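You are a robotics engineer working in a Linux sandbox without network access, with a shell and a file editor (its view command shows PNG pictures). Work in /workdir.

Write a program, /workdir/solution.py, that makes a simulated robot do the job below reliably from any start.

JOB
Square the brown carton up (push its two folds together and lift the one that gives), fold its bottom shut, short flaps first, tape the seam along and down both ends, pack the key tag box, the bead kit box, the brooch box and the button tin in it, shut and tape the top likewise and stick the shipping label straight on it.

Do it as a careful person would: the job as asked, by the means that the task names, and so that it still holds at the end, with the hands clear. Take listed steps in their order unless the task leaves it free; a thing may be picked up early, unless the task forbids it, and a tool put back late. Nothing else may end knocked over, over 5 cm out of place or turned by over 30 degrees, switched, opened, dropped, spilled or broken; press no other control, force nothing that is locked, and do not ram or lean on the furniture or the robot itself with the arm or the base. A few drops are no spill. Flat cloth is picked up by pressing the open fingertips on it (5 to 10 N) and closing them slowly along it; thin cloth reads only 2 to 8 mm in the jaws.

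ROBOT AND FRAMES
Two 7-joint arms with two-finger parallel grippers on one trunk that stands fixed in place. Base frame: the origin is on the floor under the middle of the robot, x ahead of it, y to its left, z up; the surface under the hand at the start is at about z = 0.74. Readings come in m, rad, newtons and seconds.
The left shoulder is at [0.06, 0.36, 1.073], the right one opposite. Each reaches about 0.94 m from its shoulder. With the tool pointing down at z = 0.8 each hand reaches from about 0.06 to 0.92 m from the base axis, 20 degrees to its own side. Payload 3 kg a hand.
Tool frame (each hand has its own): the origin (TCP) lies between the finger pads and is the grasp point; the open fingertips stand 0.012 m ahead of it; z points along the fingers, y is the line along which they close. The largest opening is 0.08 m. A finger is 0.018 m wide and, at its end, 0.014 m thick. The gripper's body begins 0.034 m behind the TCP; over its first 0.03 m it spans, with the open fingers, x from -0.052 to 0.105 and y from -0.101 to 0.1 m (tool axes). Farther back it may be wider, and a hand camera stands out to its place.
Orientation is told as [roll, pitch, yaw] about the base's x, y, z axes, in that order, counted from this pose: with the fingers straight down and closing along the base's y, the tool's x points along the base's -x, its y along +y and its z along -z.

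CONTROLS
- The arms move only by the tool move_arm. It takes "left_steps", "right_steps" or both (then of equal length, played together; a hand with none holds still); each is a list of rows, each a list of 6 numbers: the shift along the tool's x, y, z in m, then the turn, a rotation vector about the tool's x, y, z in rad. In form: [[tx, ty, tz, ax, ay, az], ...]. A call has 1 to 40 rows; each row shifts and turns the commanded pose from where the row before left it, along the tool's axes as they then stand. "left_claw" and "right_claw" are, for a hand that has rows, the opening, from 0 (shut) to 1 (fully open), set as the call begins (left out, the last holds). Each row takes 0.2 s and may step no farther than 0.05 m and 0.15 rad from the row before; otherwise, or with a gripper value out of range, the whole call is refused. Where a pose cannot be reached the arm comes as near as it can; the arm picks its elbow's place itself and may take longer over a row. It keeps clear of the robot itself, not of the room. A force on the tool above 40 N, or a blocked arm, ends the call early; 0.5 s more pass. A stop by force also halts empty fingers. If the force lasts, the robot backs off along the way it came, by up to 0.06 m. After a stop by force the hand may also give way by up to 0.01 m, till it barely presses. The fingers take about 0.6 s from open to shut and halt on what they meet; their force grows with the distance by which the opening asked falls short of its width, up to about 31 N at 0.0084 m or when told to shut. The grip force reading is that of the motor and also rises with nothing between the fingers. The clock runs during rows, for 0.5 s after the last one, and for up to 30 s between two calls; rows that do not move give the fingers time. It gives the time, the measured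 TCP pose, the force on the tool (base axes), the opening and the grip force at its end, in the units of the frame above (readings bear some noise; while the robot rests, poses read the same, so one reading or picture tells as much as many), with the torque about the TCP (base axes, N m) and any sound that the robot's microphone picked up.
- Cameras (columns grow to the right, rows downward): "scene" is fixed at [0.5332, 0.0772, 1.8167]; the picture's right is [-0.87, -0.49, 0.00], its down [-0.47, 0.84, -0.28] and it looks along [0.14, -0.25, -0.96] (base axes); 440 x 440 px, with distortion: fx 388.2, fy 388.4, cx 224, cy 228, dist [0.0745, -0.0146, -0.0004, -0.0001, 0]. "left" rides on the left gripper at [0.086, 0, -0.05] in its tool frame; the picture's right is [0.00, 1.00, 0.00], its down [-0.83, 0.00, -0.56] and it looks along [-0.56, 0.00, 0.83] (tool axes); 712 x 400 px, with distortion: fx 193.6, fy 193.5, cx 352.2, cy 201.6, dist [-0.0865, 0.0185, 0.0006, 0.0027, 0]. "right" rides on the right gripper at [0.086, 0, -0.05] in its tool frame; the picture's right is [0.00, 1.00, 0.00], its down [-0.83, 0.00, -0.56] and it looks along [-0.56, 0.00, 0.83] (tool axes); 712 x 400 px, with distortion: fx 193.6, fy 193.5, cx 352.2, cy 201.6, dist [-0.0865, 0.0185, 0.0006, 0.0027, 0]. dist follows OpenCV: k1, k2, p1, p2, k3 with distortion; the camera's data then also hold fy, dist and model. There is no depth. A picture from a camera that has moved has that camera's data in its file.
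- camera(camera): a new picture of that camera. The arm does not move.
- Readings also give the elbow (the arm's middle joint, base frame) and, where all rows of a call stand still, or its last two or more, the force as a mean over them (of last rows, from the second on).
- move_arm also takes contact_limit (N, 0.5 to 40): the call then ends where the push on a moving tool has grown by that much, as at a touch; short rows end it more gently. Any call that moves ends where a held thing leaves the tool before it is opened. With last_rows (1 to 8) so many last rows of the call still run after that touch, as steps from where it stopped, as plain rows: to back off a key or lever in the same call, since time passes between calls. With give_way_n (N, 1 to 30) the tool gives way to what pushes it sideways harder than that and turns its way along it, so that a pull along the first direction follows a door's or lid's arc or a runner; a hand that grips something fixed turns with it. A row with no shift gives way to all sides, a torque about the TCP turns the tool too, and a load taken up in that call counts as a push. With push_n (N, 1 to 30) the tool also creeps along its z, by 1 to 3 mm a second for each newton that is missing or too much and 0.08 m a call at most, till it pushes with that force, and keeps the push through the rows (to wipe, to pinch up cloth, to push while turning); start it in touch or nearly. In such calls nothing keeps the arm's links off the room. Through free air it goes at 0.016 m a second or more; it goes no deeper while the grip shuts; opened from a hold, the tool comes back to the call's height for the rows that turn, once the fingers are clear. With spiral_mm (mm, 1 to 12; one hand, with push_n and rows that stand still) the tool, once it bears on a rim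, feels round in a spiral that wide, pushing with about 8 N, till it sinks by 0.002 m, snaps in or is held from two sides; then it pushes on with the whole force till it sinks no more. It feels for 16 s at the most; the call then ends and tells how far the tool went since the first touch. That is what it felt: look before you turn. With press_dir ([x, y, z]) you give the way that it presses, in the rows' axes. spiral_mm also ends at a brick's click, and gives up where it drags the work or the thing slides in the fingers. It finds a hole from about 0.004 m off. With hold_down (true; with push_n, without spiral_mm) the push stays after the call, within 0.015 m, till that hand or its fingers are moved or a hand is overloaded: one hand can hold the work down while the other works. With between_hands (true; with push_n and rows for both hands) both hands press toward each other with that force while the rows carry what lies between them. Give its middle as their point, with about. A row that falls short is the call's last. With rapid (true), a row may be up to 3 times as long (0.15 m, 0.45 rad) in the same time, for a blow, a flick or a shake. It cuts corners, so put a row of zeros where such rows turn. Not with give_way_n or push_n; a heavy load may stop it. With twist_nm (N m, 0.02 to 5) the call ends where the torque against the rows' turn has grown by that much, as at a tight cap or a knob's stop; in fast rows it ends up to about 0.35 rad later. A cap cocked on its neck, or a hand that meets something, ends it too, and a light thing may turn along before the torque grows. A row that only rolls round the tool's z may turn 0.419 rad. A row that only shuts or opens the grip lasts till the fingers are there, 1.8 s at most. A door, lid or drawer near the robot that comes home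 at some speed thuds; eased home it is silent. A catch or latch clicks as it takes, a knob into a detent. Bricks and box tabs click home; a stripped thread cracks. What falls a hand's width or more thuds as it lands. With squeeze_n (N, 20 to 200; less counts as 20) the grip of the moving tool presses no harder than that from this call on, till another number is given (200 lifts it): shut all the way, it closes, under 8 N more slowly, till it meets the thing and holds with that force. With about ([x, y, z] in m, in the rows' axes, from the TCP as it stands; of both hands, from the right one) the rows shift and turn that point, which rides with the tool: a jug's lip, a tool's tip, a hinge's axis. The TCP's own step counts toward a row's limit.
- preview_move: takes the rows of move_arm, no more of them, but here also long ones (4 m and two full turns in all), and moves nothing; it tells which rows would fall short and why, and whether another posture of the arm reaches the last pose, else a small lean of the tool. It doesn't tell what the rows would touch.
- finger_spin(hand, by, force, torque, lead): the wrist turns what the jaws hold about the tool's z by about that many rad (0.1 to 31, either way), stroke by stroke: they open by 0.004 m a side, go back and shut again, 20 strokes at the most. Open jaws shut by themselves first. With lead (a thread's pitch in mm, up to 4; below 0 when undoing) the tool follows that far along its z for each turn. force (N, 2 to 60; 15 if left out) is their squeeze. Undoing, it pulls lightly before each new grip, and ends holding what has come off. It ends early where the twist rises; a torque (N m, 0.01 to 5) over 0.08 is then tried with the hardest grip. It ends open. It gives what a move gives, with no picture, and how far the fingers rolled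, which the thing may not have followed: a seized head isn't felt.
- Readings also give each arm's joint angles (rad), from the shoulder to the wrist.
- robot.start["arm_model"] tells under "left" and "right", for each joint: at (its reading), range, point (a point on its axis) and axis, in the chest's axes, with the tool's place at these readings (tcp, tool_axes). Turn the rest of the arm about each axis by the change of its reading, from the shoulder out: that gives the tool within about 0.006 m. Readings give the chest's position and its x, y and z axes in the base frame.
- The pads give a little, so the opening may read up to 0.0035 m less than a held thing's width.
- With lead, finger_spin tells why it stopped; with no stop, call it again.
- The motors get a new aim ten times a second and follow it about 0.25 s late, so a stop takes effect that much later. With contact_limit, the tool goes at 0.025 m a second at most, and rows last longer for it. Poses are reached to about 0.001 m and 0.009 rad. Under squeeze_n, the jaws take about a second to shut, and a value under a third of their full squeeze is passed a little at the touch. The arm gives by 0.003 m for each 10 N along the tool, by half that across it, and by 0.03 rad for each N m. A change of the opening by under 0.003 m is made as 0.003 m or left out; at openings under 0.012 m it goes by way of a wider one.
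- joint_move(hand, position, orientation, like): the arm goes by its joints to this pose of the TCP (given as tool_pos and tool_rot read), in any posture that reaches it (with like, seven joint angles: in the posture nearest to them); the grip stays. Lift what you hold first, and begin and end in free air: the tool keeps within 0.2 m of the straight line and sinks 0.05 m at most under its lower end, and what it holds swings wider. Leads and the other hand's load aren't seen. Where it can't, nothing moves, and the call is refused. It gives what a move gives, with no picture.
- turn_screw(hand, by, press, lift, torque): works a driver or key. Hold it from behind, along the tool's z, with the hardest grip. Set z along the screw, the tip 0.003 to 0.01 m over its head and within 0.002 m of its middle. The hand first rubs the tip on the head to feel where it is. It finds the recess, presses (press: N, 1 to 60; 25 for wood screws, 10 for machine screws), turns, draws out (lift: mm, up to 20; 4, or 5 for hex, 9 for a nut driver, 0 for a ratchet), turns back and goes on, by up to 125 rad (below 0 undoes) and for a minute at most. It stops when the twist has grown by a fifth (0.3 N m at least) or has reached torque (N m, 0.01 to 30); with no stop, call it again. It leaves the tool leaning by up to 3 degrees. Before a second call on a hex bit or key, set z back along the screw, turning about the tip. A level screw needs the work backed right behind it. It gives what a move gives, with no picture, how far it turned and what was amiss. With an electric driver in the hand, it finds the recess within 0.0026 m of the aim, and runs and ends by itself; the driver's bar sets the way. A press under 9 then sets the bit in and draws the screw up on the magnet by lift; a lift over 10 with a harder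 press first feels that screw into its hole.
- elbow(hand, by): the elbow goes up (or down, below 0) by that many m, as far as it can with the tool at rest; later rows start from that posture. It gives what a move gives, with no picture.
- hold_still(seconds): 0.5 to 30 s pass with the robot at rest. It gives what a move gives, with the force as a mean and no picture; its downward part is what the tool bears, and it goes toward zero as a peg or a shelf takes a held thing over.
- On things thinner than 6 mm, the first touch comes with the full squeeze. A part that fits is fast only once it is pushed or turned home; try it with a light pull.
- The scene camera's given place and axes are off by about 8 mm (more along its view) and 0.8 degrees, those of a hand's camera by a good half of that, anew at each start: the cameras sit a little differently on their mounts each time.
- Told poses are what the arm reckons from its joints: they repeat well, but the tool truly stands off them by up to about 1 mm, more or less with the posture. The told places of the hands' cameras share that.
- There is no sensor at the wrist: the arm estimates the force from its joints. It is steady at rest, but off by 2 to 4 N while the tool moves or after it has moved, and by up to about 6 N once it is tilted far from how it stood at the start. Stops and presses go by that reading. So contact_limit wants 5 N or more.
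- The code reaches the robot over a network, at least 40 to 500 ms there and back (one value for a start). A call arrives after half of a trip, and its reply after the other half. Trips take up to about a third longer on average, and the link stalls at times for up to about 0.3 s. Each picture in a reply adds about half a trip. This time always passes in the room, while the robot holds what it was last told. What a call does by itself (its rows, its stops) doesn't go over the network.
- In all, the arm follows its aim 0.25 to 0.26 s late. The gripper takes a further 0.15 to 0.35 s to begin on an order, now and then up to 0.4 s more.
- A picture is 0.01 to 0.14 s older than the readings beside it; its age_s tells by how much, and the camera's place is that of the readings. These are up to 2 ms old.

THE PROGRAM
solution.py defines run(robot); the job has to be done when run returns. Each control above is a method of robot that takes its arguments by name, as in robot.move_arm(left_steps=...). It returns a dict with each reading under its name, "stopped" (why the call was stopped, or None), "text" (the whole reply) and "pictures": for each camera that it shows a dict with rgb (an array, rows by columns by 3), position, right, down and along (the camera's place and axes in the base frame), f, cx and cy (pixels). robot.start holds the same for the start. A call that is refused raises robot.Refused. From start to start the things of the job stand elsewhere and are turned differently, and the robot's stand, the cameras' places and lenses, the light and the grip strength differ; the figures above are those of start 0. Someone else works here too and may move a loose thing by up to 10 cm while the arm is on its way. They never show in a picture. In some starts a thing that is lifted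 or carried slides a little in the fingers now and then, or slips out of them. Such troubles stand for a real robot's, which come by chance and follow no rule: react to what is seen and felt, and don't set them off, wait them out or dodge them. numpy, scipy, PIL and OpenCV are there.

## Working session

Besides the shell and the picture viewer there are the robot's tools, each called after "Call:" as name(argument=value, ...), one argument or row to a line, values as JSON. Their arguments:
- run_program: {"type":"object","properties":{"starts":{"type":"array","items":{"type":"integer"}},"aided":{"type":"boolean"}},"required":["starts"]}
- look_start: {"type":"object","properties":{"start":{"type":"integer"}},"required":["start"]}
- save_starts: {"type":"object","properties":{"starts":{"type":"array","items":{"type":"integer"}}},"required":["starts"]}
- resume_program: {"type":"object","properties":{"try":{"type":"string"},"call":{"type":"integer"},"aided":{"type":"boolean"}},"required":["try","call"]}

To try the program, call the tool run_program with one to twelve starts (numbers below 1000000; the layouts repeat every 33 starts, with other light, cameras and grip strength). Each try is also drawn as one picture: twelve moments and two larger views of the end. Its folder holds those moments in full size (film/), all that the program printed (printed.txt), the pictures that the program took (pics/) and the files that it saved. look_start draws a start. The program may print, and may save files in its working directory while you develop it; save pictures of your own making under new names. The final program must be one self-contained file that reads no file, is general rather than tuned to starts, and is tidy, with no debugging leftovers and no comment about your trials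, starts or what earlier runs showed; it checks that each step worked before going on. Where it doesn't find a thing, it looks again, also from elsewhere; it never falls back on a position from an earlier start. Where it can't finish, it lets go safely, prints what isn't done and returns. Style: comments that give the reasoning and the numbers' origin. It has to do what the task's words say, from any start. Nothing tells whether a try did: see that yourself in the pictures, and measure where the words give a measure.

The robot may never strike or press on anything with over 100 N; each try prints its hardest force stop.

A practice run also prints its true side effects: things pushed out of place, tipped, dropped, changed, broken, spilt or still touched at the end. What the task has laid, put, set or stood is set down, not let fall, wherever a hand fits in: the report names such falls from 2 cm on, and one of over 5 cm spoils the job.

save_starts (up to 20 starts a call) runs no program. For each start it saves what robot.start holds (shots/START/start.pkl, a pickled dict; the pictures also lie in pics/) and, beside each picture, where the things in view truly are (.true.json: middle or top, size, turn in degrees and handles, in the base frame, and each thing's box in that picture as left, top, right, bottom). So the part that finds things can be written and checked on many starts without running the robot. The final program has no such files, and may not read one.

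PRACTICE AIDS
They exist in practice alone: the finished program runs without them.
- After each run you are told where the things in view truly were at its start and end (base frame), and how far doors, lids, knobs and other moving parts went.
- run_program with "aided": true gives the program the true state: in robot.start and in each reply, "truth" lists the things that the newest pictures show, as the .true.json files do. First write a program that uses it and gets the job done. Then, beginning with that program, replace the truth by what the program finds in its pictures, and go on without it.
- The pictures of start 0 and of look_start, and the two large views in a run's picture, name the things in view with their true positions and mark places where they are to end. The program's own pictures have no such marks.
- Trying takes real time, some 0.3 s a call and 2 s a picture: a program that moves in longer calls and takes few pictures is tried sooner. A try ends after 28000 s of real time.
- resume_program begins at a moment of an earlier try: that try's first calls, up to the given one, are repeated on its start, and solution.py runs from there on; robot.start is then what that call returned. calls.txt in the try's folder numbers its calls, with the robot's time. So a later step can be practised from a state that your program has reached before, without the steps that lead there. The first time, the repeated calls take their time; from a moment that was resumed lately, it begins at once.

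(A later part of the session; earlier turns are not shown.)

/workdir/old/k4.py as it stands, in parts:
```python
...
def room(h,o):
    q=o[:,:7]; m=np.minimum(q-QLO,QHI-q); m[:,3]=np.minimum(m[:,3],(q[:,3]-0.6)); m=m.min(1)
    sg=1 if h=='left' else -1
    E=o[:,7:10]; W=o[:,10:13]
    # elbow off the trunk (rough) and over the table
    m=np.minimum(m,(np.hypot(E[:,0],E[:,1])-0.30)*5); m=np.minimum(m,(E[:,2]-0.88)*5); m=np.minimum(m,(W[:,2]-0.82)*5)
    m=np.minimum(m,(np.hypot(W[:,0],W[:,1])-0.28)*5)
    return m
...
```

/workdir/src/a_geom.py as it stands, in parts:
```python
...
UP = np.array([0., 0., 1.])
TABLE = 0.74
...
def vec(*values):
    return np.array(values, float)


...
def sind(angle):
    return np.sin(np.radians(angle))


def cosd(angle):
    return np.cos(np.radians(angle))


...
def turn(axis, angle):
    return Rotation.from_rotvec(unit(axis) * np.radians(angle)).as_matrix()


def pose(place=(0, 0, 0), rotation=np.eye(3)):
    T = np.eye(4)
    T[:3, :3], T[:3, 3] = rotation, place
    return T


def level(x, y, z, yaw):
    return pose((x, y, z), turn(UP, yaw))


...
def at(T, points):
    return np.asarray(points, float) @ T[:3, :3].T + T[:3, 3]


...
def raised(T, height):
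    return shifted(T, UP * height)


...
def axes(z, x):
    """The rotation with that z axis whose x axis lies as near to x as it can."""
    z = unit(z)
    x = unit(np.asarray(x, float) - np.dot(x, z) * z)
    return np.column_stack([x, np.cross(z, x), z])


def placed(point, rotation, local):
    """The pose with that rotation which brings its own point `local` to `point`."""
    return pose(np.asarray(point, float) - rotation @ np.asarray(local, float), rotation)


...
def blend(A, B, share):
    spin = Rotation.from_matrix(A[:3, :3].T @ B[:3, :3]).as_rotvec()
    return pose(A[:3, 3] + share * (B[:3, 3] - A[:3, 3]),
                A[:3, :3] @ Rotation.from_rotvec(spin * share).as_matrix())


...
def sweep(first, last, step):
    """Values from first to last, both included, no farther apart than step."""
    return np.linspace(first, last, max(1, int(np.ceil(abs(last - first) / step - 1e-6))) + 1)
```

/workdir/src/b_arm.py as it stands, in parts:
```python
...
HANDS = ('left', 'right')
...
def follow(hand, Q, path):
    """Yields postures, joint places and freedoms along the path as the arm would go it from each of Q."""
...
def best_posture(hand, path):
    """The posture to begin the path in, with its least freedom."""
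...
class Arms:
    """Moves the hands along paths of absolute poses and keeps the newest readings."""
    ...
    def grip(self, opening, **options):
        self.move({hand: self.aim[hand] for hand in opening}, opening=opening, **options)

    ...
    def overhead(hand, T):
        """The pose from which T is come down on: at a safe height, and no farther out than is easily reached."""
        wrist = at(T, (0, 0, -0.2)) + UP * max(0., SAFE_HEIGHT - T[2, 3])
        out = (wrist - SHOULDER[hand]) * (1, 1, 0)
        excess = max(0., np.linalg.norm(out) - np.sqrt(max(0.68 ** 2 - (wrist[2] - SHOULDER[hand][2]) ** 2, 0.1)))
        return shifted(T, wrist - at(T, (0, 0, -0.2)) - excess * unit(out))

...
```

View /workdir/tmp/a.png

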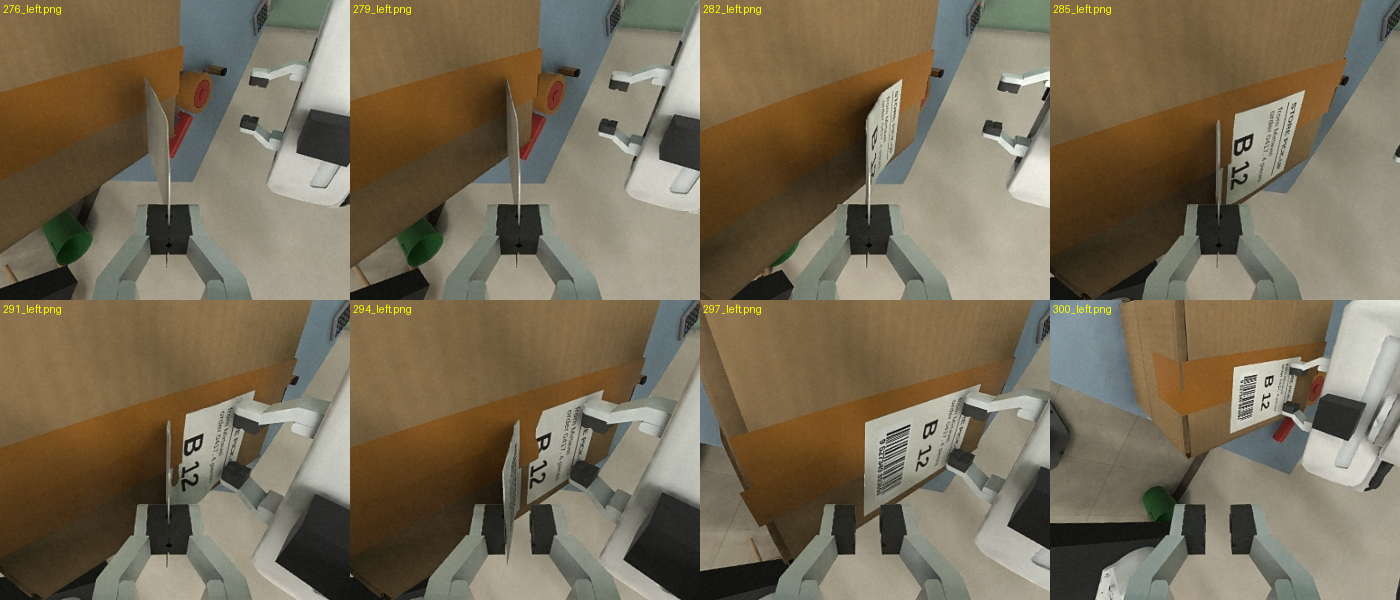

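```bash
cd /workdir; mkdir -p old/v1; cp src/*.py dev/ph.py old/v1/; git -C /workdir status 2>/dev/null | head -1; rm src/d_square.py
cat > src/c_poses.py <<'EOF'
# ---------------------------------------------------------------- the things, and how the hands meet them
# The flat carton's frame lies on the table under its middle: x runs from the fold that gives when it
# is lifted to the other fold, y toward the top flaps. The box's frame lies in its middle: x runs
# along the seam toward the right hand, z toward the flaps that are up. Sizes are the things' own.

LEN, WID, HGT, FLAP, CARD = 0.22, 0.15, 0.101, 0.075, 0.0035
END, SIDE, TOP = LEN / 2 + CARD, WID / 2 + CARD, HGT / 2 + CARD     # outer faces, from the box's middle
ON_FLAPS, ON_BOTTOM = TABLE + FLAP + HGT / 2, TABLE + 0.052         # heights of the standing box's middle
FLAPS = {'right': (1, 0), 'left': (-1, 0), 'far': (0, 1), 'near': (0, -1)}      # outward, in the box's frame
WORK_YAW, TAPE_YAW = -87, -53           # headings of the seam at which the arms have most freedom
TIP = vec(-0.009, 0, 0.012)             # the fingertips' edge on the side away from the camera
FINGERTIP = vec(0, 0, 0.012)
OUTWARD = {'left': -1, 'right': 1}      # each hand's side, along the carton's x


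def together(stages):
    """Turns a list of poses for both hands into a path for each hand."""
    return {hand: [stage[hand] for stage in stages] for hand in stages[0]}


def rolled(frame, angle):
    return frame @ pose(rotation=turn((1, 0, 0), angle))


def leaning(lean, camera):
    """The fingers down and by `lean` toward the level direction `camera`, on which side the camera is."""
    return axes(vec(*camera, 0) * sind(lean) - UP * cosd(lean), vec(*camera, 0) * cosd(lean) + UP * sind(lean))


def drag_pose(hand, frame, reach, height):
    """Shut fingertips `height` over the flat carton, `reach` to their side of the frame."""
    end = OUTWARD[hand]
    return frame @ placed((end * reach, 0, 2 * CARD + height), leaning(0, (end, 0)), FINGERTIP)


def fold_poses(flat, angle, press, rise=0., down=0.):
    """The hands on the two folds when the tube is open by `angle` and its lower wall rises by `rise`
    toward the left. They press `press` into the folds, and the right hand `down` along its wall."""
    span = LEN + 0.002
    foot = vec(span / 2 - WID / 2 * cosd(min(angle, 90)), 0, CARD)      # keeps the tube's middle in place
    wall = vec(cosd(angle - rise), 0, sind(angle - rise))
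    left_fold = foot + span * vec(-cosd(rise), 0, sind(rise))
    right_fold = foot + (WID - down) * wall
    # The left hand leans back before the rising wall, but keeps its camera higher than the goods. In the
    # end the wall lies against the hand's body, 0.043 m beside and 0.057 m behind the fingertips.
    back = np.clip(angle - 50, 0, 20)
    height = 0.018 * sind(back) + np.interp(angle, (45, 70), (0, 0.012))
    slope = cosd(angle) / sind(angle) if angle > 45 else 1.
    body = (height + 0.043 * sind(back) + 0.057 * cosd(back)) * slope - 0.043 * cosd(back) + 0.057 * sind(back)
    left = left_fold + vec(press - CARD * sind(angle) + min(height * slope, body), 0, height - CARD)
    # The right hand leans over the tube and hooks its fingers round the fold, to push it down as well.
    over = np.interp(angle, (35, 75), (0, 44))
    lap = np.interp(angle, (40, 70), (CARD, 0.009))
    right = right_fold + vec(CARD * sind(angle) - press, 0, 0.6 * CARD * sind(over))
    return {'left': flat @ placed(left, leaning(-back, (-1, 0)), TIP),
            'right': flat @ placed(right, leaning(over, (1, 0)), TIP - (0, 0, lap))}


def clamp_pose(hand, box, along, press, near):
    """A hand with its open fingertips end-on against its end wall, `along` from the middle toward the box's z,
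    where its camera is. Set across the wall's width, the four fingertips also hold the tube square. They
    slip if they lean much, so the wrist is only 10 degrees higher and `near` degrees nearer to the robot."""
    end, camera = OUTWARD[hand], box[:3, 2]
    lean = camera @ (10 * UP + near * np.cross(box[:3, 0], UP))
    # At 0.04 m from the middle, the hand's body clears the table while the box lies on its side.
    point = at(box, (end * (END - press + 0.009 * abs(sind(lean))), 0.04, along))
    return placed(point, axes(-end * cosd(lean) * box[:3, 0] - sind(lean) * camera, camera), FINGERTIP)


def roll_paths(hand, box, goal, along):
    """A hand's ways of clamping the box, taking it up, round its seam by a quarter turn and down to `goal`."""
    high = TABLE + np.hypot(SIDE, HGT / 2 + FLAP) + 0.025
    first, last = raised(box, high - box[2, 3]), raised(goal, high - goal[2, 3])
    way = [box] + [blend(first, last, share) for share in sweep(0, 1, 1 / 9)] + [goal]
    return [[clamp_pose(hand, box, along, -0.025, near)] + [clamp_pose(hand, T, along, 0.006, near) for T in way]
            + [clamp_pose(hand, goal, along, -0.02, near)] for near in (-8, 0, 8)]


def on_flap(flap, angle, radius):
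    """The point of the box that lies `radius` from a flap's crease when that is folded in by `angle`."""
    outward = vec(*FLAPS[flap], 0)
    crease = outward * (END - CARD / 2, SIDE - CARD / 2, 0) + UP * HGT / 2
    return crease + radius * (UP * cosd(angle) - outward * sind(angle))


def flap_pose(box, flap, angle, radius=FLAP + 0.0005, beside=0.):
    """The right hand's fingertips on the outside of a flap that is folded by `angle`: `radius` from its crease
    and then `beside` outward. They press down by 0.003 m, which is 8 N and keeps the light box in place."""
    outward = vec(*FLAPS[flap], 0)
    face = outward * cosd(angle) + UP * sind(angle)
    point = on_flap(flap, angle, radius) + face * CARD / 2 + outward * beside - UP * 0.003
    if outward[0]:
        # Leaning so, the hand with its camera fits between the upright long flaps down to 0.02 m under the rim.
        return box @ placed(point + (0, 0.012, -CARD), leaning(22, (0, 1)), TIP)
    # A lean lifts the camera over the far flap, which is folded first.
    return box @ placed(point, leaning(15 if flap == 'near' else 0, (0, 1)), FINGERTIP)


def brace_pose(box, height):
    """The right hand's open fingertips `height` over the edge of the upright far flap."""
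    return box @ placed(on_flap('far', 0, FLAP + height) + (0.04, 0, 0), leaning(0, (0, 1)), FINGERTIP)


def opening_pose(box, angle):
    """The left hand's fingertips as they draw the near flap outward to `angle` (below 0): first by its edge,
    pressing on it, and farther round with their own edge on its inner face."""
    radius = np.interp(angle, (-115, -85, -50, 0), (0.068, 0.07, FLAP - 0.002, FLAP + 0.0005))
    lift = 0.009 * max(0., -cosd(angle) / sind(-angle)) if angle < -90 else 0.
    return box @ placed(on_flap('near', angle, radius) + (-0.02, 0, lift - 0.003), leaning(0, (0, -1)), FINGERTIP)


def raising_pose(box, angle, radius=0.06):
    """The left hand's fingertips outside the near flap, leaning so that they can get under it."""
    return box @ placed(on_flap('near', angle, radius) + (-0.02, 0, 0), leaning(-45, (0, -1)), FINGERTIP)


def spin_pose(hand, frame, reach):
    """A hand with its open fingers against the wall that lies `reach` to its side of the frame. Only their
    flat sides grip, so the right hand stands upright; the left one leans out, to leave the wrists room."""
    end = OUTWARD[hand]
    lean, roll, depth = (2, 8, 0.022) if hand == 'right' else (-25, 20, 0.03)
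    return frame @ placed((end * reach, 0, TOP - depth), turn((1, 0, 0), roll) @ leaning(lean, (end, 0)), TIP)


def hold_pose(box, height):
    """The left hand with one finger on each long flap, leaning away from where the gun comes."""
    return box @ placed((-0.09, 0, TOP + height), leaning(45, (1, 0)), TIP)


# The gun's frame lies in its middle: x from the handle to the roller, z up while it lies on the table.
# It is taken next to the roll, where the roller has the least leverage on the grip.
GUN_GRIP = pose((-0.04, -0.0165, 0), leaning(28, (1, 0)))
ROLLER, ROLLER_RADIUS, GUN_MIDDLE = vec(0.141, -0.05, 0), 0.012, 0.029


def gun_pose(box, x, z, lean):
    """The gun with its roller's rim x beyond the box's end and z over its top, and its handle `lean` ahead."""
    rotation = axes((0, -1, 0), (sind(lean), 0, -cosd(lean)))
    return box @ placed((END + ROLLER_RADIUS + x, 0, TOP + ROLLER_RADIUS + z), rotation, ROLLER)


def tape_way(box):
    """The gun's way: down beside the end wall, up it, round the corner without touching it, along the seam
    to beyond its middle, and up till the tape parts. The leans keep the roll off the box and the table."""
    return [gun_pose(box, *stage) for stage in (
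        (0.04, 0.07, -56), (0.012, -0.064, -56), (0.006, -0.012, -56), (0, 0.01, -35), (-0.024, 0.008, -10),
        (-0.14, 0, -10), (-0.095, 0.11, -20))]


def packing_pose(box, y, height, lean):
    """The left hand in the box, its body along it and its camera over the opened near flap."""
    return box @ pose((0, y, TABLE + height - box[2, 3]), leaning(lean, (0, -1)))


def pinch_pose(frame, x, z, pitch, side):
    """Shut fingertips at x and z of a label's frame (x runs toward the end that isn't held), pointing down by
    `pitch`, one finger over the other, with the camera to that `side`."""
    return frame @ placed((x, 0, z), axes((cosd(pitch), 0, -sind(pitch)), (0, side, 0)), FINGERTIP)


def rub_pose(frame, x, z):
    """The right hand's open fingertips across a label that lies at that frame."""
    return frame @ placed((x, 0, z), leaning(0, (1, 0)), FINGERTIP)

EOF
cat > kk.py <<'EOF'
import os,glob; os.chdir('/workdir/tmp')
for f in sorted(glob.glob('/workdir/src/[a-z]_*.py')): exec(compile(open(f).read(),f,'exec'))
np.set_printoptions(precision=3,suppress=True,linewidth=170)
def show(h,q,path,every=4):
    tr=list(follow(h,q,path))
    for Q,P,F in tr[::every]+tr[-1:]: print(Q[0],'E',P[0,3],'W',P[0,4],'%.2f@%d'%(F.min(),F.argmin()+1))
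EOF
cat > tmp/k5.py <<'EOF'
exec(open('/workdir/kk.py').read())
import sys
def fr(h,opts): return max(best_posture(h,[Arms.overhead(h,p[0])]+p)[1] for p in opts)
def site(x,y):
    o={}; C=level(x,y,TABLE,WORK_YAW); U=level(x,y,ON_FLAPS,WORK_YAW); B=level(x,y,ON_BOTTOM,WORK_YAW); ly=rolled(raised(C,SIDE),90)
    main=together([fold_poses(C,a,0.003) for a in range(0,136,15)])
    o['sq']=(fr('left',[main['left'][:8]]),fr('right',[main['right']]))
    for n,(a,b,al) in dict(R0=(ly,U,0.02),RA=(rolled(U,180),ly,-0.02),RB=(ly,B,0.035)).items():
        o[n]=tuple(fr(h,roll_paths(h,a,b,al)) for h in HANDS)
    o['flap']=tuple(fr('right',[[flap_pose(X,f,a) for f in FLAPS for a in (0,90)]]) for X in (U,B))
    o['spin']=tuple(min(fr(h,[[spin_pose(h,level(x,y,z,a),END) for a in sweep(-30,-124,15)]]) for z in (ON_FLAPS,ON_BOTTOM)) for h in HANDS)
    o['tape']=tuple(fr('right',[[T@GUN_GRIP for T in tape_way(level(x,y,z,TAPE_YAW))]]) for z in (ON_FLAPS,ON_BOTTOM))
    o['hold']=(fr('left',[[hold_pose(level(x,y,ON_BOTTOM,TAPE_YAW),0)]]),fr('right',[[brace_pose(B,0)]]))
    o['lid']=(fr('left',[[opening_pose(B,a) for a in (0,-60,-125)]]),fr('left',[[raising_pose(B,a) for a in (-100,-40,30)]]))
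    o['pack']=(fr('left',[[packing_pose(B,-0.02,0.22,8),packing_pose(B,0,0.05,8),packing_pose(B,-0.045,0.05,12)]]),)
    return o
for x in (0.54,0.58,0.62,0.66):
    for y in (-0.04,-0.09,-0.14,-0.19):
        print(x,y,' '.join(k+' '+'/'.join('%.1f'%u for u in v) for k,v in site(x,y).items()),flush=True)
EOF
time python3 tmp/k5.py
```

```text
0.54 -0.04 sq 0.6/0.7 R0 0.6/0.6 RA 0.5/0.6 RB 0.6/0.6 flap 0.4/0.4 spin -0.2/0.6 tape 0.7/0.4 hold 0.5/0.9 lid 0.6/0.0 pack 0.8
0.54 -0.09 sq 0.6/0.7 R0 0.6/0.6 RA 0.6/0.6 RB 0.6/0.6 flap 0.4/0.4 spin 0.3/0.5 tape 0.7/0.5 hold 0.5/0.9 lid 0.6/0.0 pack 0.8
0.54 -0.14 sq 0.6/0.7 R0 0.6/0.6 RA 0.6/0.6 RB 0.6/0.6 flap 0.3/0.3 spin 0.4/0.4 tape 0.3/0.1 hold 0.4/0.9 lid 0.6/0.0 pack 0.8
0.54 -0.19 sq 0.6/0.7 R0 0.6/0.6 RA 0.2/0.6 RB 0.6/0.6 flap 0.2/0.3 spin 0.4/0.4 tape 0.4/0.2 hold 0.6/0.8 lid 0.6/0.0 pack 0.6
0.58 -0.04 sq 0.6/0.7 R0 0.6/0.6 RA 0.6/0.6 RB 0.6/0.6 flap 0.4/0.4 spin 0.3/0.7 tape 0.5/0.0 hold 0.4/0.9 lid 0.8/0.1 pack 0.8
0.58 -0.09 sq 0.6/0.7 R0 0.6/0.6 RA 0.6/0.6 RB 0.6/0.6 flap 0.3/0.3 spin 0.4/0.6 tape 0.4/0.1 hold 0.5/0.9 lid 0.8/0.0 pack 0.8
0.58 -0.14 sq 0.6/0.7 R0 0.6/0.6 RA 0.6/0.6 RB 0.6/0.6 flap 0.4/0.4 spin 0.4/0.6 tape 0.5/0.6 hold 0.6/0.9 lid 0.7/0.0 pack 0.7
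0.58 -0.19 sq 0.6/0.7 R0 0.6/0.6 RA 0.6/0.6 RB 0.6/0.6 flap 0.3/0.3 spin 0.4/0.5 tape 0.5/0.6 hold 0.6/0.9 lid 0.7/0.1 pack 0.4
0.62 -0.04 sq 0.6/0.7 R0 0.6/0.6 RA 0.6/0.6 RB 0.6/0.6 flap 0.3/0.3 spin 0.4/0.8 tape 0.7/0.6 hold 0.5/0.9 lid 0.8/0.1 pack 0.8
0.62 -0.09 sq 0.7/0.7 R0 0.6/0.6 RA 0.6/0.6 RB 0.6/0.6 flap 0.3/0.3 spin 0.3/0.7 tape 0.7/0.7 hold 0.6/0.9 lid 0.8/0.1 pack 0.7
0.62 -0.14 sq 0.6/0.7 R0 0.6/0.6 RA 0.5/0.6 RB 0.6/0.6 flap 0.3/0.4 spin 0.4/0.7 tape 0.7/0.7 hold 0.7/0.9 lid 0.7/0.1 pack 0.5
0.62 -0.19 sq 0.6/0.7 R0 0.6/0.6 RA 0.5/0.6 RB 0.6/0.6 flap 0.3/0.4 spin 0.4/0.6 tape 0.7/0.7 hold 0.7/0.9 lid 0.7/0.1 pack -0.1
0.66 -0.04 sq 0.7/0.6 R0 0.6/0.6 RA 0.6/0.6 RB 0.6/0.6 flap 0.3/0.4 spin 0.3/0.8 tape 0.6/0.7 hold 0.6/0.8 lid 0.9/0.1 pack 0.7
0.66 -0.09 sq 0.7/0.7 R0 0.6/0.6 RA 0.6/0.6 RB 0.6/0.6 flap 0.4/0.3 spin 0.3/0.8 tape 0.7/0.7 hold 0.6/0.9 lid 0.8/0.1 pack 0.5
0.66 -0.14 sq 0.7/0.7 R0 0.6/0.6 RA 0.6/0.6 RB 0.6/0.6 flap 0.2/0.2 spin 0.3/0.8 tape 0.7/0.7 hold 0.7/0.9 lid 0.8/0.1 pack -1.0
0.66 -0.19 sq 0.6/0.7 R0 0.6/0.6 RA 0.5/0.6 RB 0.6/0.6 flap 0.2/0.2 spin 0.3/0.7 tape 0.6/0.6 hold 0.7/0.8 lid 0.7/0.1 pack -25.4
real	0m13.991s
user	0m13.830s
sys	0m0.073s
```

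```bash
cd /workdir && ls . src dev && cat src/a_geom.py src/b_arm.py
```

```text
.:
col.py
dev
kk.py
kt.py
last.sh
lay.py
lg.sh
lq.sh
mk.sh
old
pics
plans.py
runs
shots
solution.py
src
start0
tab.py
tmp
v.py

dev:
aik.py
cam.py
core.py
e1.py
e10.py
e11.py
e12.py
e13.py
e14.py
e15.py
e16.py
e17.py
e18.py
e19.py
e2.py
e20.py
e21.py
e22.py
e23.py
e24.py
e25.py
e26.py
e3.py
e4.py
e5.py
e6.py
e7.py
e8.py
e9.py
hooks.py
kin.py
lib0.py
ph.py
plan.py
x1.py
x2.py
x3.py
x4.py
x5.py
x6.py
x7.py
x8.py

src:
a_geom.py
b_arm.py
c_poses.py
import cv2
import numpy as np
from scipy import ndimage, optimize
from scipy.spatial.transform import Rotation

# ---------------------------------------------------------------- geometry
# Poses are 4 x 4 matrices, lengths are in metres and angles in degrees unless said otherwise.

UP = np.array([0., 0., 1.])
TABLE = 0.74


class Trouble(Exception):
    """A step did not work and cannot be made good."""


def vec(*values):
    return np.array(values, float)


def unit(v):
    return np.asarray(v, float) / np.linalg.norm(v)


def sind(angle):
    return np.sin(np.radians(angle))


def cosd(angle):
    return np.cos(np.radians(angle))


def heading(v):
    return np.degrees(np.arctan2(v[1], v[0]))


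def wrap(angle, period=360):
    return (angle + period / 2) % period - period / 2


def turn(axis, angle):
    return Rotation.from_rotvec(unit(axis) * np.radians(angle)).as_matrix()


def pose(place=(0, 0, 0), rotation=np.eye(3)):
    T = np.eye(4)
    T[:3, :3], T[:3, 3] = rotation, place
    return T


def level(x, y, z, yaw):
    return pose((x, y, z), turn(UP, yaw))


def inv(T):
    return pose(-T[:3, :3].T @ T[:3, 3], T[:3, :3].T)


def at(T, points):
    return np.asarray(points, float) @ T[:3, :3].T + T[:3, 3]


def shifted(T, offset):
    return pose(T[:3, 3] + offset, T[:3, :3])


def raised(T, height):
    return shifted(T, UP * height)


def backed(T, distance):
    """The tool pose T drawn back along its fingers."""
    return T @ pose((0, 0, -distance))


def axes(z, x):
    """The rotation with that z axis whose x axis lies as near to x as it can."""
    z = unit(z)
    x = unit(np.asarray(x, float) - np.dot(x, z) * z)
    return np.column_stack([x, np.cross(z, x), z])


def placed(point, rotation, local):
    """The pose with that rotation which brings its own point `local` to `point`."""
    return pose(np.asarray(point, float) - rotation @ np.asarray(local, float), rotation)


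def about(point, axis, angle):
    return placed(point, turn(axis, angle), point)


def angle_between(A, B):
    return np.degrees(np.arccos(np.clip((np.trace(A[:3, :3].T @ B[:3, :3]) - 1) / 2, -1, 1)))


def distance(A, B):
    return np.linalg.norm(A[:3, 3] - B[:3, 3])


def blend(A, B, share):
    spin = Rotation.from_matrix(A[:3, :3].T @ B[:3, :3]).as_rotvec()
    return pose(A[:3, 3] + share * (B[:3, 3] - A[:3, 3]),
                A[:3, :3] @ Rotation.from_rotvec(spin * share).as_matrix())


def pieces(A, B, step, spin):
    return max(1, int(np.ceil(max(distance(A, B) / step, angle_between(A, B) / spin) - 1e-3)))


def densify(path, step=0.02, spin=4):
    dense = [path[0]]
    for A, B in zip(path, path[1:]):
        n = pieces(A, B, step, spin)
        dense += [blend(A, B, (i + 1) / n) for i in range(n)]
    return dense


def sweep(first, last, step):
    """Values from first to last, both included, no farther apart than step."""
    return np.linspace(first, last, max(1, int(np.ceil(abs(last - first) / step - 1e-6))) + 1)


# ---------------------------------------------------------------- the arms
# The rows of move_arm are followed by the least joint motion, so where the joints end up depends on
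# the posture that a path is begun in. Paths are therefore rehearsed on this model of the arm (link
# lengths and ranges as in robot.start["arm_model"], the ranges less 0.035 rad that the arm keeps off).

HANDS = ('left', 'right')
DOWN = np.diag([-1., 1., -1.])          # the tool's axes at orientation [0, 0, 0]
JOINT_LOW = vec(-2.862, -1.728, -2.862, 0.105, -2.862, -0.576, -3.648)
JOINT_HIGH = vec(2.862, 1.728, 2.862, 3.037, 2.862, 3.124, 2.077)
SHOULDER = {'left': vec(0.06, 0.36, 1.073), 'right': vec(0.06, -0.36, 1.073)}
MIRROR = {'left': vec(-1, 1, -1, 1, -1, 1, -1), 'right': np.ones(7)}
LINKS = np.array([(0, 0, 0), (0, 0, 0), (0, 0, 0.316), (0.0825, 0, 0), (-0.0825, 0, 0.384), (0, 0, 0),
                  (-0.088, 0, 0.107)])
FLANGE = 0.1                            # from the last joint to the TCP
SAFE_HEIGHT = 1.1                       # a hand is clear of all that stands on the table from here up


def spins(k, angles):
    """Rotations about the coordinate axis k by an array of angles in rad."""
    i, j = (k + 1) % 3, (k + 2) % 3
    R = np.zeros(np.shape(angles) + (3, 3))
    R[..., k, k] = 1
    R[..., i, i] = R[..., j, j] = np.cos(angles)
    R[..., j, i] = np.sin(angles)
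    R[..., i, j] = -np.sin(angles)
    return R


def chain(hand, Q):
    """For postures Q (n x 7): the tool's axes and place, and each joint's place and axis."""
    R, p = np.eye(3)[None], np.tile(SHOULDER[hand], (len(Q), 1))
    places, directions = [], []
    for i in range(7):
        k = 1 if i % 2 else 2
        p = p + R @ LINKS[i]
        R = R @ spins(k, Q[:, i] * MIRROR[hand][i])
        places.append(p)
        directions.append(R[:, :, k] * MIRROR[hand][i])
    return R, p + R[:, :, 2] * FLANGE, np.stack(places, 1), np.stack(directions, 1)


def postures(hand, T, samples=48):
    """Postures that reach T: the last joint is sampled and the other six follow in closed form."""
    q7 = np.tile(np.linspace(JOINT_LOW[6], JOINT_HIGH[6], samples), 2)
    branch = np.repeat([1., -1.], samples)
    R6 = T[:3, :3] @ spins(2, -q7 * MIRROR[hand][6])
    reach = SHOULDER[hand] - T[:3, 3] + R6 @ (LINKS[6] + UP * FLANGE)
    upper, fore = LINKS[2] + LINKS[3], LINKS[4]
    a, b = np.linalg.norm(upper), np.linalg.norm(fore)
    with np.errstate(invalid='ignore'):
        q4 = (np.pi - np.arccos((a * a + b * b - (reach * reach).sum(1)) / (2 * a * b))
              + np.arctan2(upper[0], upper[2]) + np.arctan2(-fore[0], fore[2]))
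        v4 = spins(1, -q4) @ -upper - fore
        v6 = np.einsum('nji,nj->ni', R6, reach)
        q6 = np.arctan2(-v6[:, 0], v6[:, 2]) + branch * np.arccos(v4[:, 2] / np.hypot(v6[:, 0], v6[:, 2]))
    q6 = wrap(q6 - 1.3, 2 * np.pi) + 1.3
    u = np.einsum('nij,nj->ni', spins(1, q6), v6)
    q5 = wrap(np.arctan2(v4[:, 1], v4[:, 0]) - np.arctan2(u[:, 1], u[:, 0]), 2 * np.pi)
    S = R6 @ spins(1, -q6) @ spins(2, -q5) @ spins(1, -q4)
    Q = np.vstack([np.c_[np.arctan2(s * S[:, 1, 2], s * S[:, 0, 2]), s * np.arccos(np.clip(S[:, 2, 2], -1, 1)),
                         np.arctan2(s * S[:, 2, 1], -s * S[:, 2, 0]), q4, q5, q6, q7 * MIRROR[hand][6]]
                   for s in (1, -1)]) * MIRROR[hand]
    return Q[np.isfinite(Q).all(1)]


def freedom(Q, places):
    """What is left of each range, in rad, and of the room round elbow and wrist (0.2 m count as 1 rad)."""
    left = np.minimum(Q - JOINT_LOW, JOINT_HIGH - Q)
    left[:, 3] = np.minimum(left[:, 3], Q[:, 3] - 0.6)      # the arm is straight at 0.47 rad
    elbow, wrist = places[:, 3], places[:, 4]
    return np.c_[left, 5 * (np.hypot(elbow[:, 0], elbow[:, 1]) - 0.2), 5 * (elbow[:, 2] - 0.88),
                 5 * (wrist[:, 2] - 0.82), 5 * (np.hypot(wrist[:, 0], wrist[:, 1]) - 0.25)]


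def follow(hand, Q, path):
    """Yields postures, joint places and freedoms along the path as the arm would go it from each of Q."""
    Q = np.array(Q, float).reshape(-1, 7)
    for T in densify(path):
        before = Q
        for _ in range(2):
            R, p, places, directions = chain(hand, Q)
            D = T[:3, :3] @ R.transpose(0, 2, 1)
            error = np.c_[T[:3, 3] - p, 0.15 * (D[:, 2, 1] - D[:, 1, 2]), 0.15 * (D[:, 0, 2] - D[:, 2, 0]),
                          0.15 * (D[:, 1, 0] - D[:, 0, 1])]
            J = np.concatenate([np.cross(directions, p[:, None] - places), 0.3 * directions], 2)
            Q = Q + (J @ np.linalg.solve(J.transpose(0, 2, 1) @ J + 2.5e-5 * np.eye(6), error[..., None]))[..., 0]
        # Near a singular posture the joints race or the tool falls behind; both count as lost freedom.
        yield Q, places, np.c_[freedom(Q, places), 2 * (0.5 - np.abs(Q - before).max(1)),
                               1 - 250 * np.linalg.norm(error, axis=1)]


def rehearse(hand, Q, path):
    """The least freedom along the path for each starting posture; below 0 the path is not followed."""
    return np.min([free.min(1) for _, _, free in follow(hand, Q, path)], 0)


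def best_posture(hand, path):
    """The posture to begin the path in, with its least freedom."""
    Q = postures(hand, path[0])
    Q = Q[freedom(Q, chain(hand, Q)[2]).min(1) > -0.1]
    if not len(Q):
        return None, -9.
    least = rehearse(hand, Q, path)
    return Q[least.argmax()], least.max()


class Arms:
    """Moves the hands along paths of absolute poses and keeps the newest readings."""

    def __init__(self, robot):
        self.robot, self.now = robot, robot.start
        self.aim = {hand: self.measured(hand) for hand in HANDS}

    def measured(self, hand):
        tilt = Rotation.from_euler('xyz', self.now[hand + '_tool_rot']).as_matrix()
        return pose(self.now[hand + '_tool_pos'], tilt @ DOWN)

    def force(self, hand):
        return np.array(self.now[hand + '_contact_force'])

    def width(self, hand):
        return self.now[hand + '_width']

    def joints(self, hand):
        return np.array(self.now[hand + '_joint angles'])

    def move(self, paths, step=0.04, spin=7, opening=None, dwell=0, **options):
        """Takes each hand of `paths` through its poses, in step with the other, in rows of at most `step`
        and `spin`. Returns whether a touch that was asked for ended the move."""
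        paths = {hand: [path] if isinstance(path, np.ndarray) else path for hand, path in paths.items()}
        dense = {hand: [self.aim[hand]] for hand in paths}
        for goals in zip(*paths.values()):
            n = max(pieces(dense[hand][-1], goal, step, spin) for hand, goal in zip(paths, goals))
            for hand, goal in zip(paths, goals):
                begin = dense[hand][-1]
                dense[hand] += [blend(begin, goal, (i + 1) / n) for i in range(n)]
        dense = {hand: path + [path[-1]] * dwell for hand, path in dense.items()}
        claws = {hand + '_claw': float(np.clip(gap / 0.08, 0, 1)) for hand, gap in (opening or {}).items()}
        for first in range(0, len(next(iter(dense.values()))) - 1, 40):
            part = {hand: path[first:first + 41] for hand, path in dense.items()}
            steps = {hand + '_steps': [self.row(A, B) for A, B in zip(path, path[1:])] for hand, path in part.items()}
            self.now = self.robot.move_arm(**steps, **claws, **options)
            claws = {}
            stopped = self.now['stopped']
            for hand, path in part.items():
                # The arm gives 0.3 mm a newton; what lies beyond twice that was not reached.
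                slack = 0.006 + np.linalg.norm(self.force(hand)) / 1500
                if distance(self.measured(hand), path[-1]) > slack or angle_between(self.measured(hand), path[-1]) > 4:
                    stopped = stopped or 'the %s hand fell short' % hand
            for hand, path in part.items():
                self.aim[hand] = self.measured(hand) if stopped else path[-1]
            if stopped and 'contact_limit' in options and self.now['stopped']:
                return True
            if stopped:
                raise Trouble(stopped)
        return False

    @staticmethod
    def row(A, B):
        D = inv(A) @ B
        return [float(v) for v in (*D[:3, 3], *Rotation.from_matrix(D[:3, :3]).as_rotvec())]

    def grip(self, opening, **options):
        self.move({hand: self.aim[hand] for hand in opening}, opening=opening, **options)

    def swing(self, hand, T, posture):
        """Goes to T in the given posture, by the joints."""
        orientation = Rotation.from_matrix(T[:3, :3] @ DOWN).as_euler('xyz')
        self.now = self.robot.joint_move(hand=hand, position=T[:3, 3].tolist(), orientation=orientation.tolist(),
                                         like=posture.tolist())
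        self.aim[hand] = T
        if self.now['stopped'] or distance(self.measured(hand), T) > 0.01:
            self.aim[hand] = self.measured(hand)
            raise Trouble(self.now['stopped'] or 'the %s hand fell short' % hand)

    @staticmethod
    def overhead(hand, T):
        """The pose from which T is come down on: at a safe height, and no farther out than is easily reached."""
        wrist = at(T, (0, 0, -0.2)) + UP * max(0., SAFE_HEIGHT - T[2, 3])
        out = (wrist - SHOULDER[hand]) * (1, 1, 0)
        excess = max(0., np.linalg.norm(out) - np.sqrt(max(0.68 ** 2 - (wrist[2] - SHOULDER[hand][2]) ** 2, 0.1)))
        return shifted(T, wrist - at(T, (0, 0, -0.2)) - excess * unit(out))

    def easiest(self, hand, paths):
        """The number of that path which leaves the arm most freedom."""
        return int(np.argmax([best_posture(hand, [self.overhead(hand, path[0])] + path)[1] for path in paths]))

    def prepare(self, hand, path):
        """Brings a free hand over the beginning of a path, in a posture that can go all of it."""
        way = [self.overhead(hand, self.aim[hand]), self.overhead(hand, path[0])]
        direct = rehearse(hand, self.joints(hand), [self.aim[hand]] + way + path)[0]
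        posture, best = (None, direct) if direct > 0.45 else best_posture(hand, way[1:] + path)
        if direct > best - 0.15:
            self.move({hand: way})
        else:
            self.move({hand: way[0]})
            self.swing(hand, way[1], posture)
```

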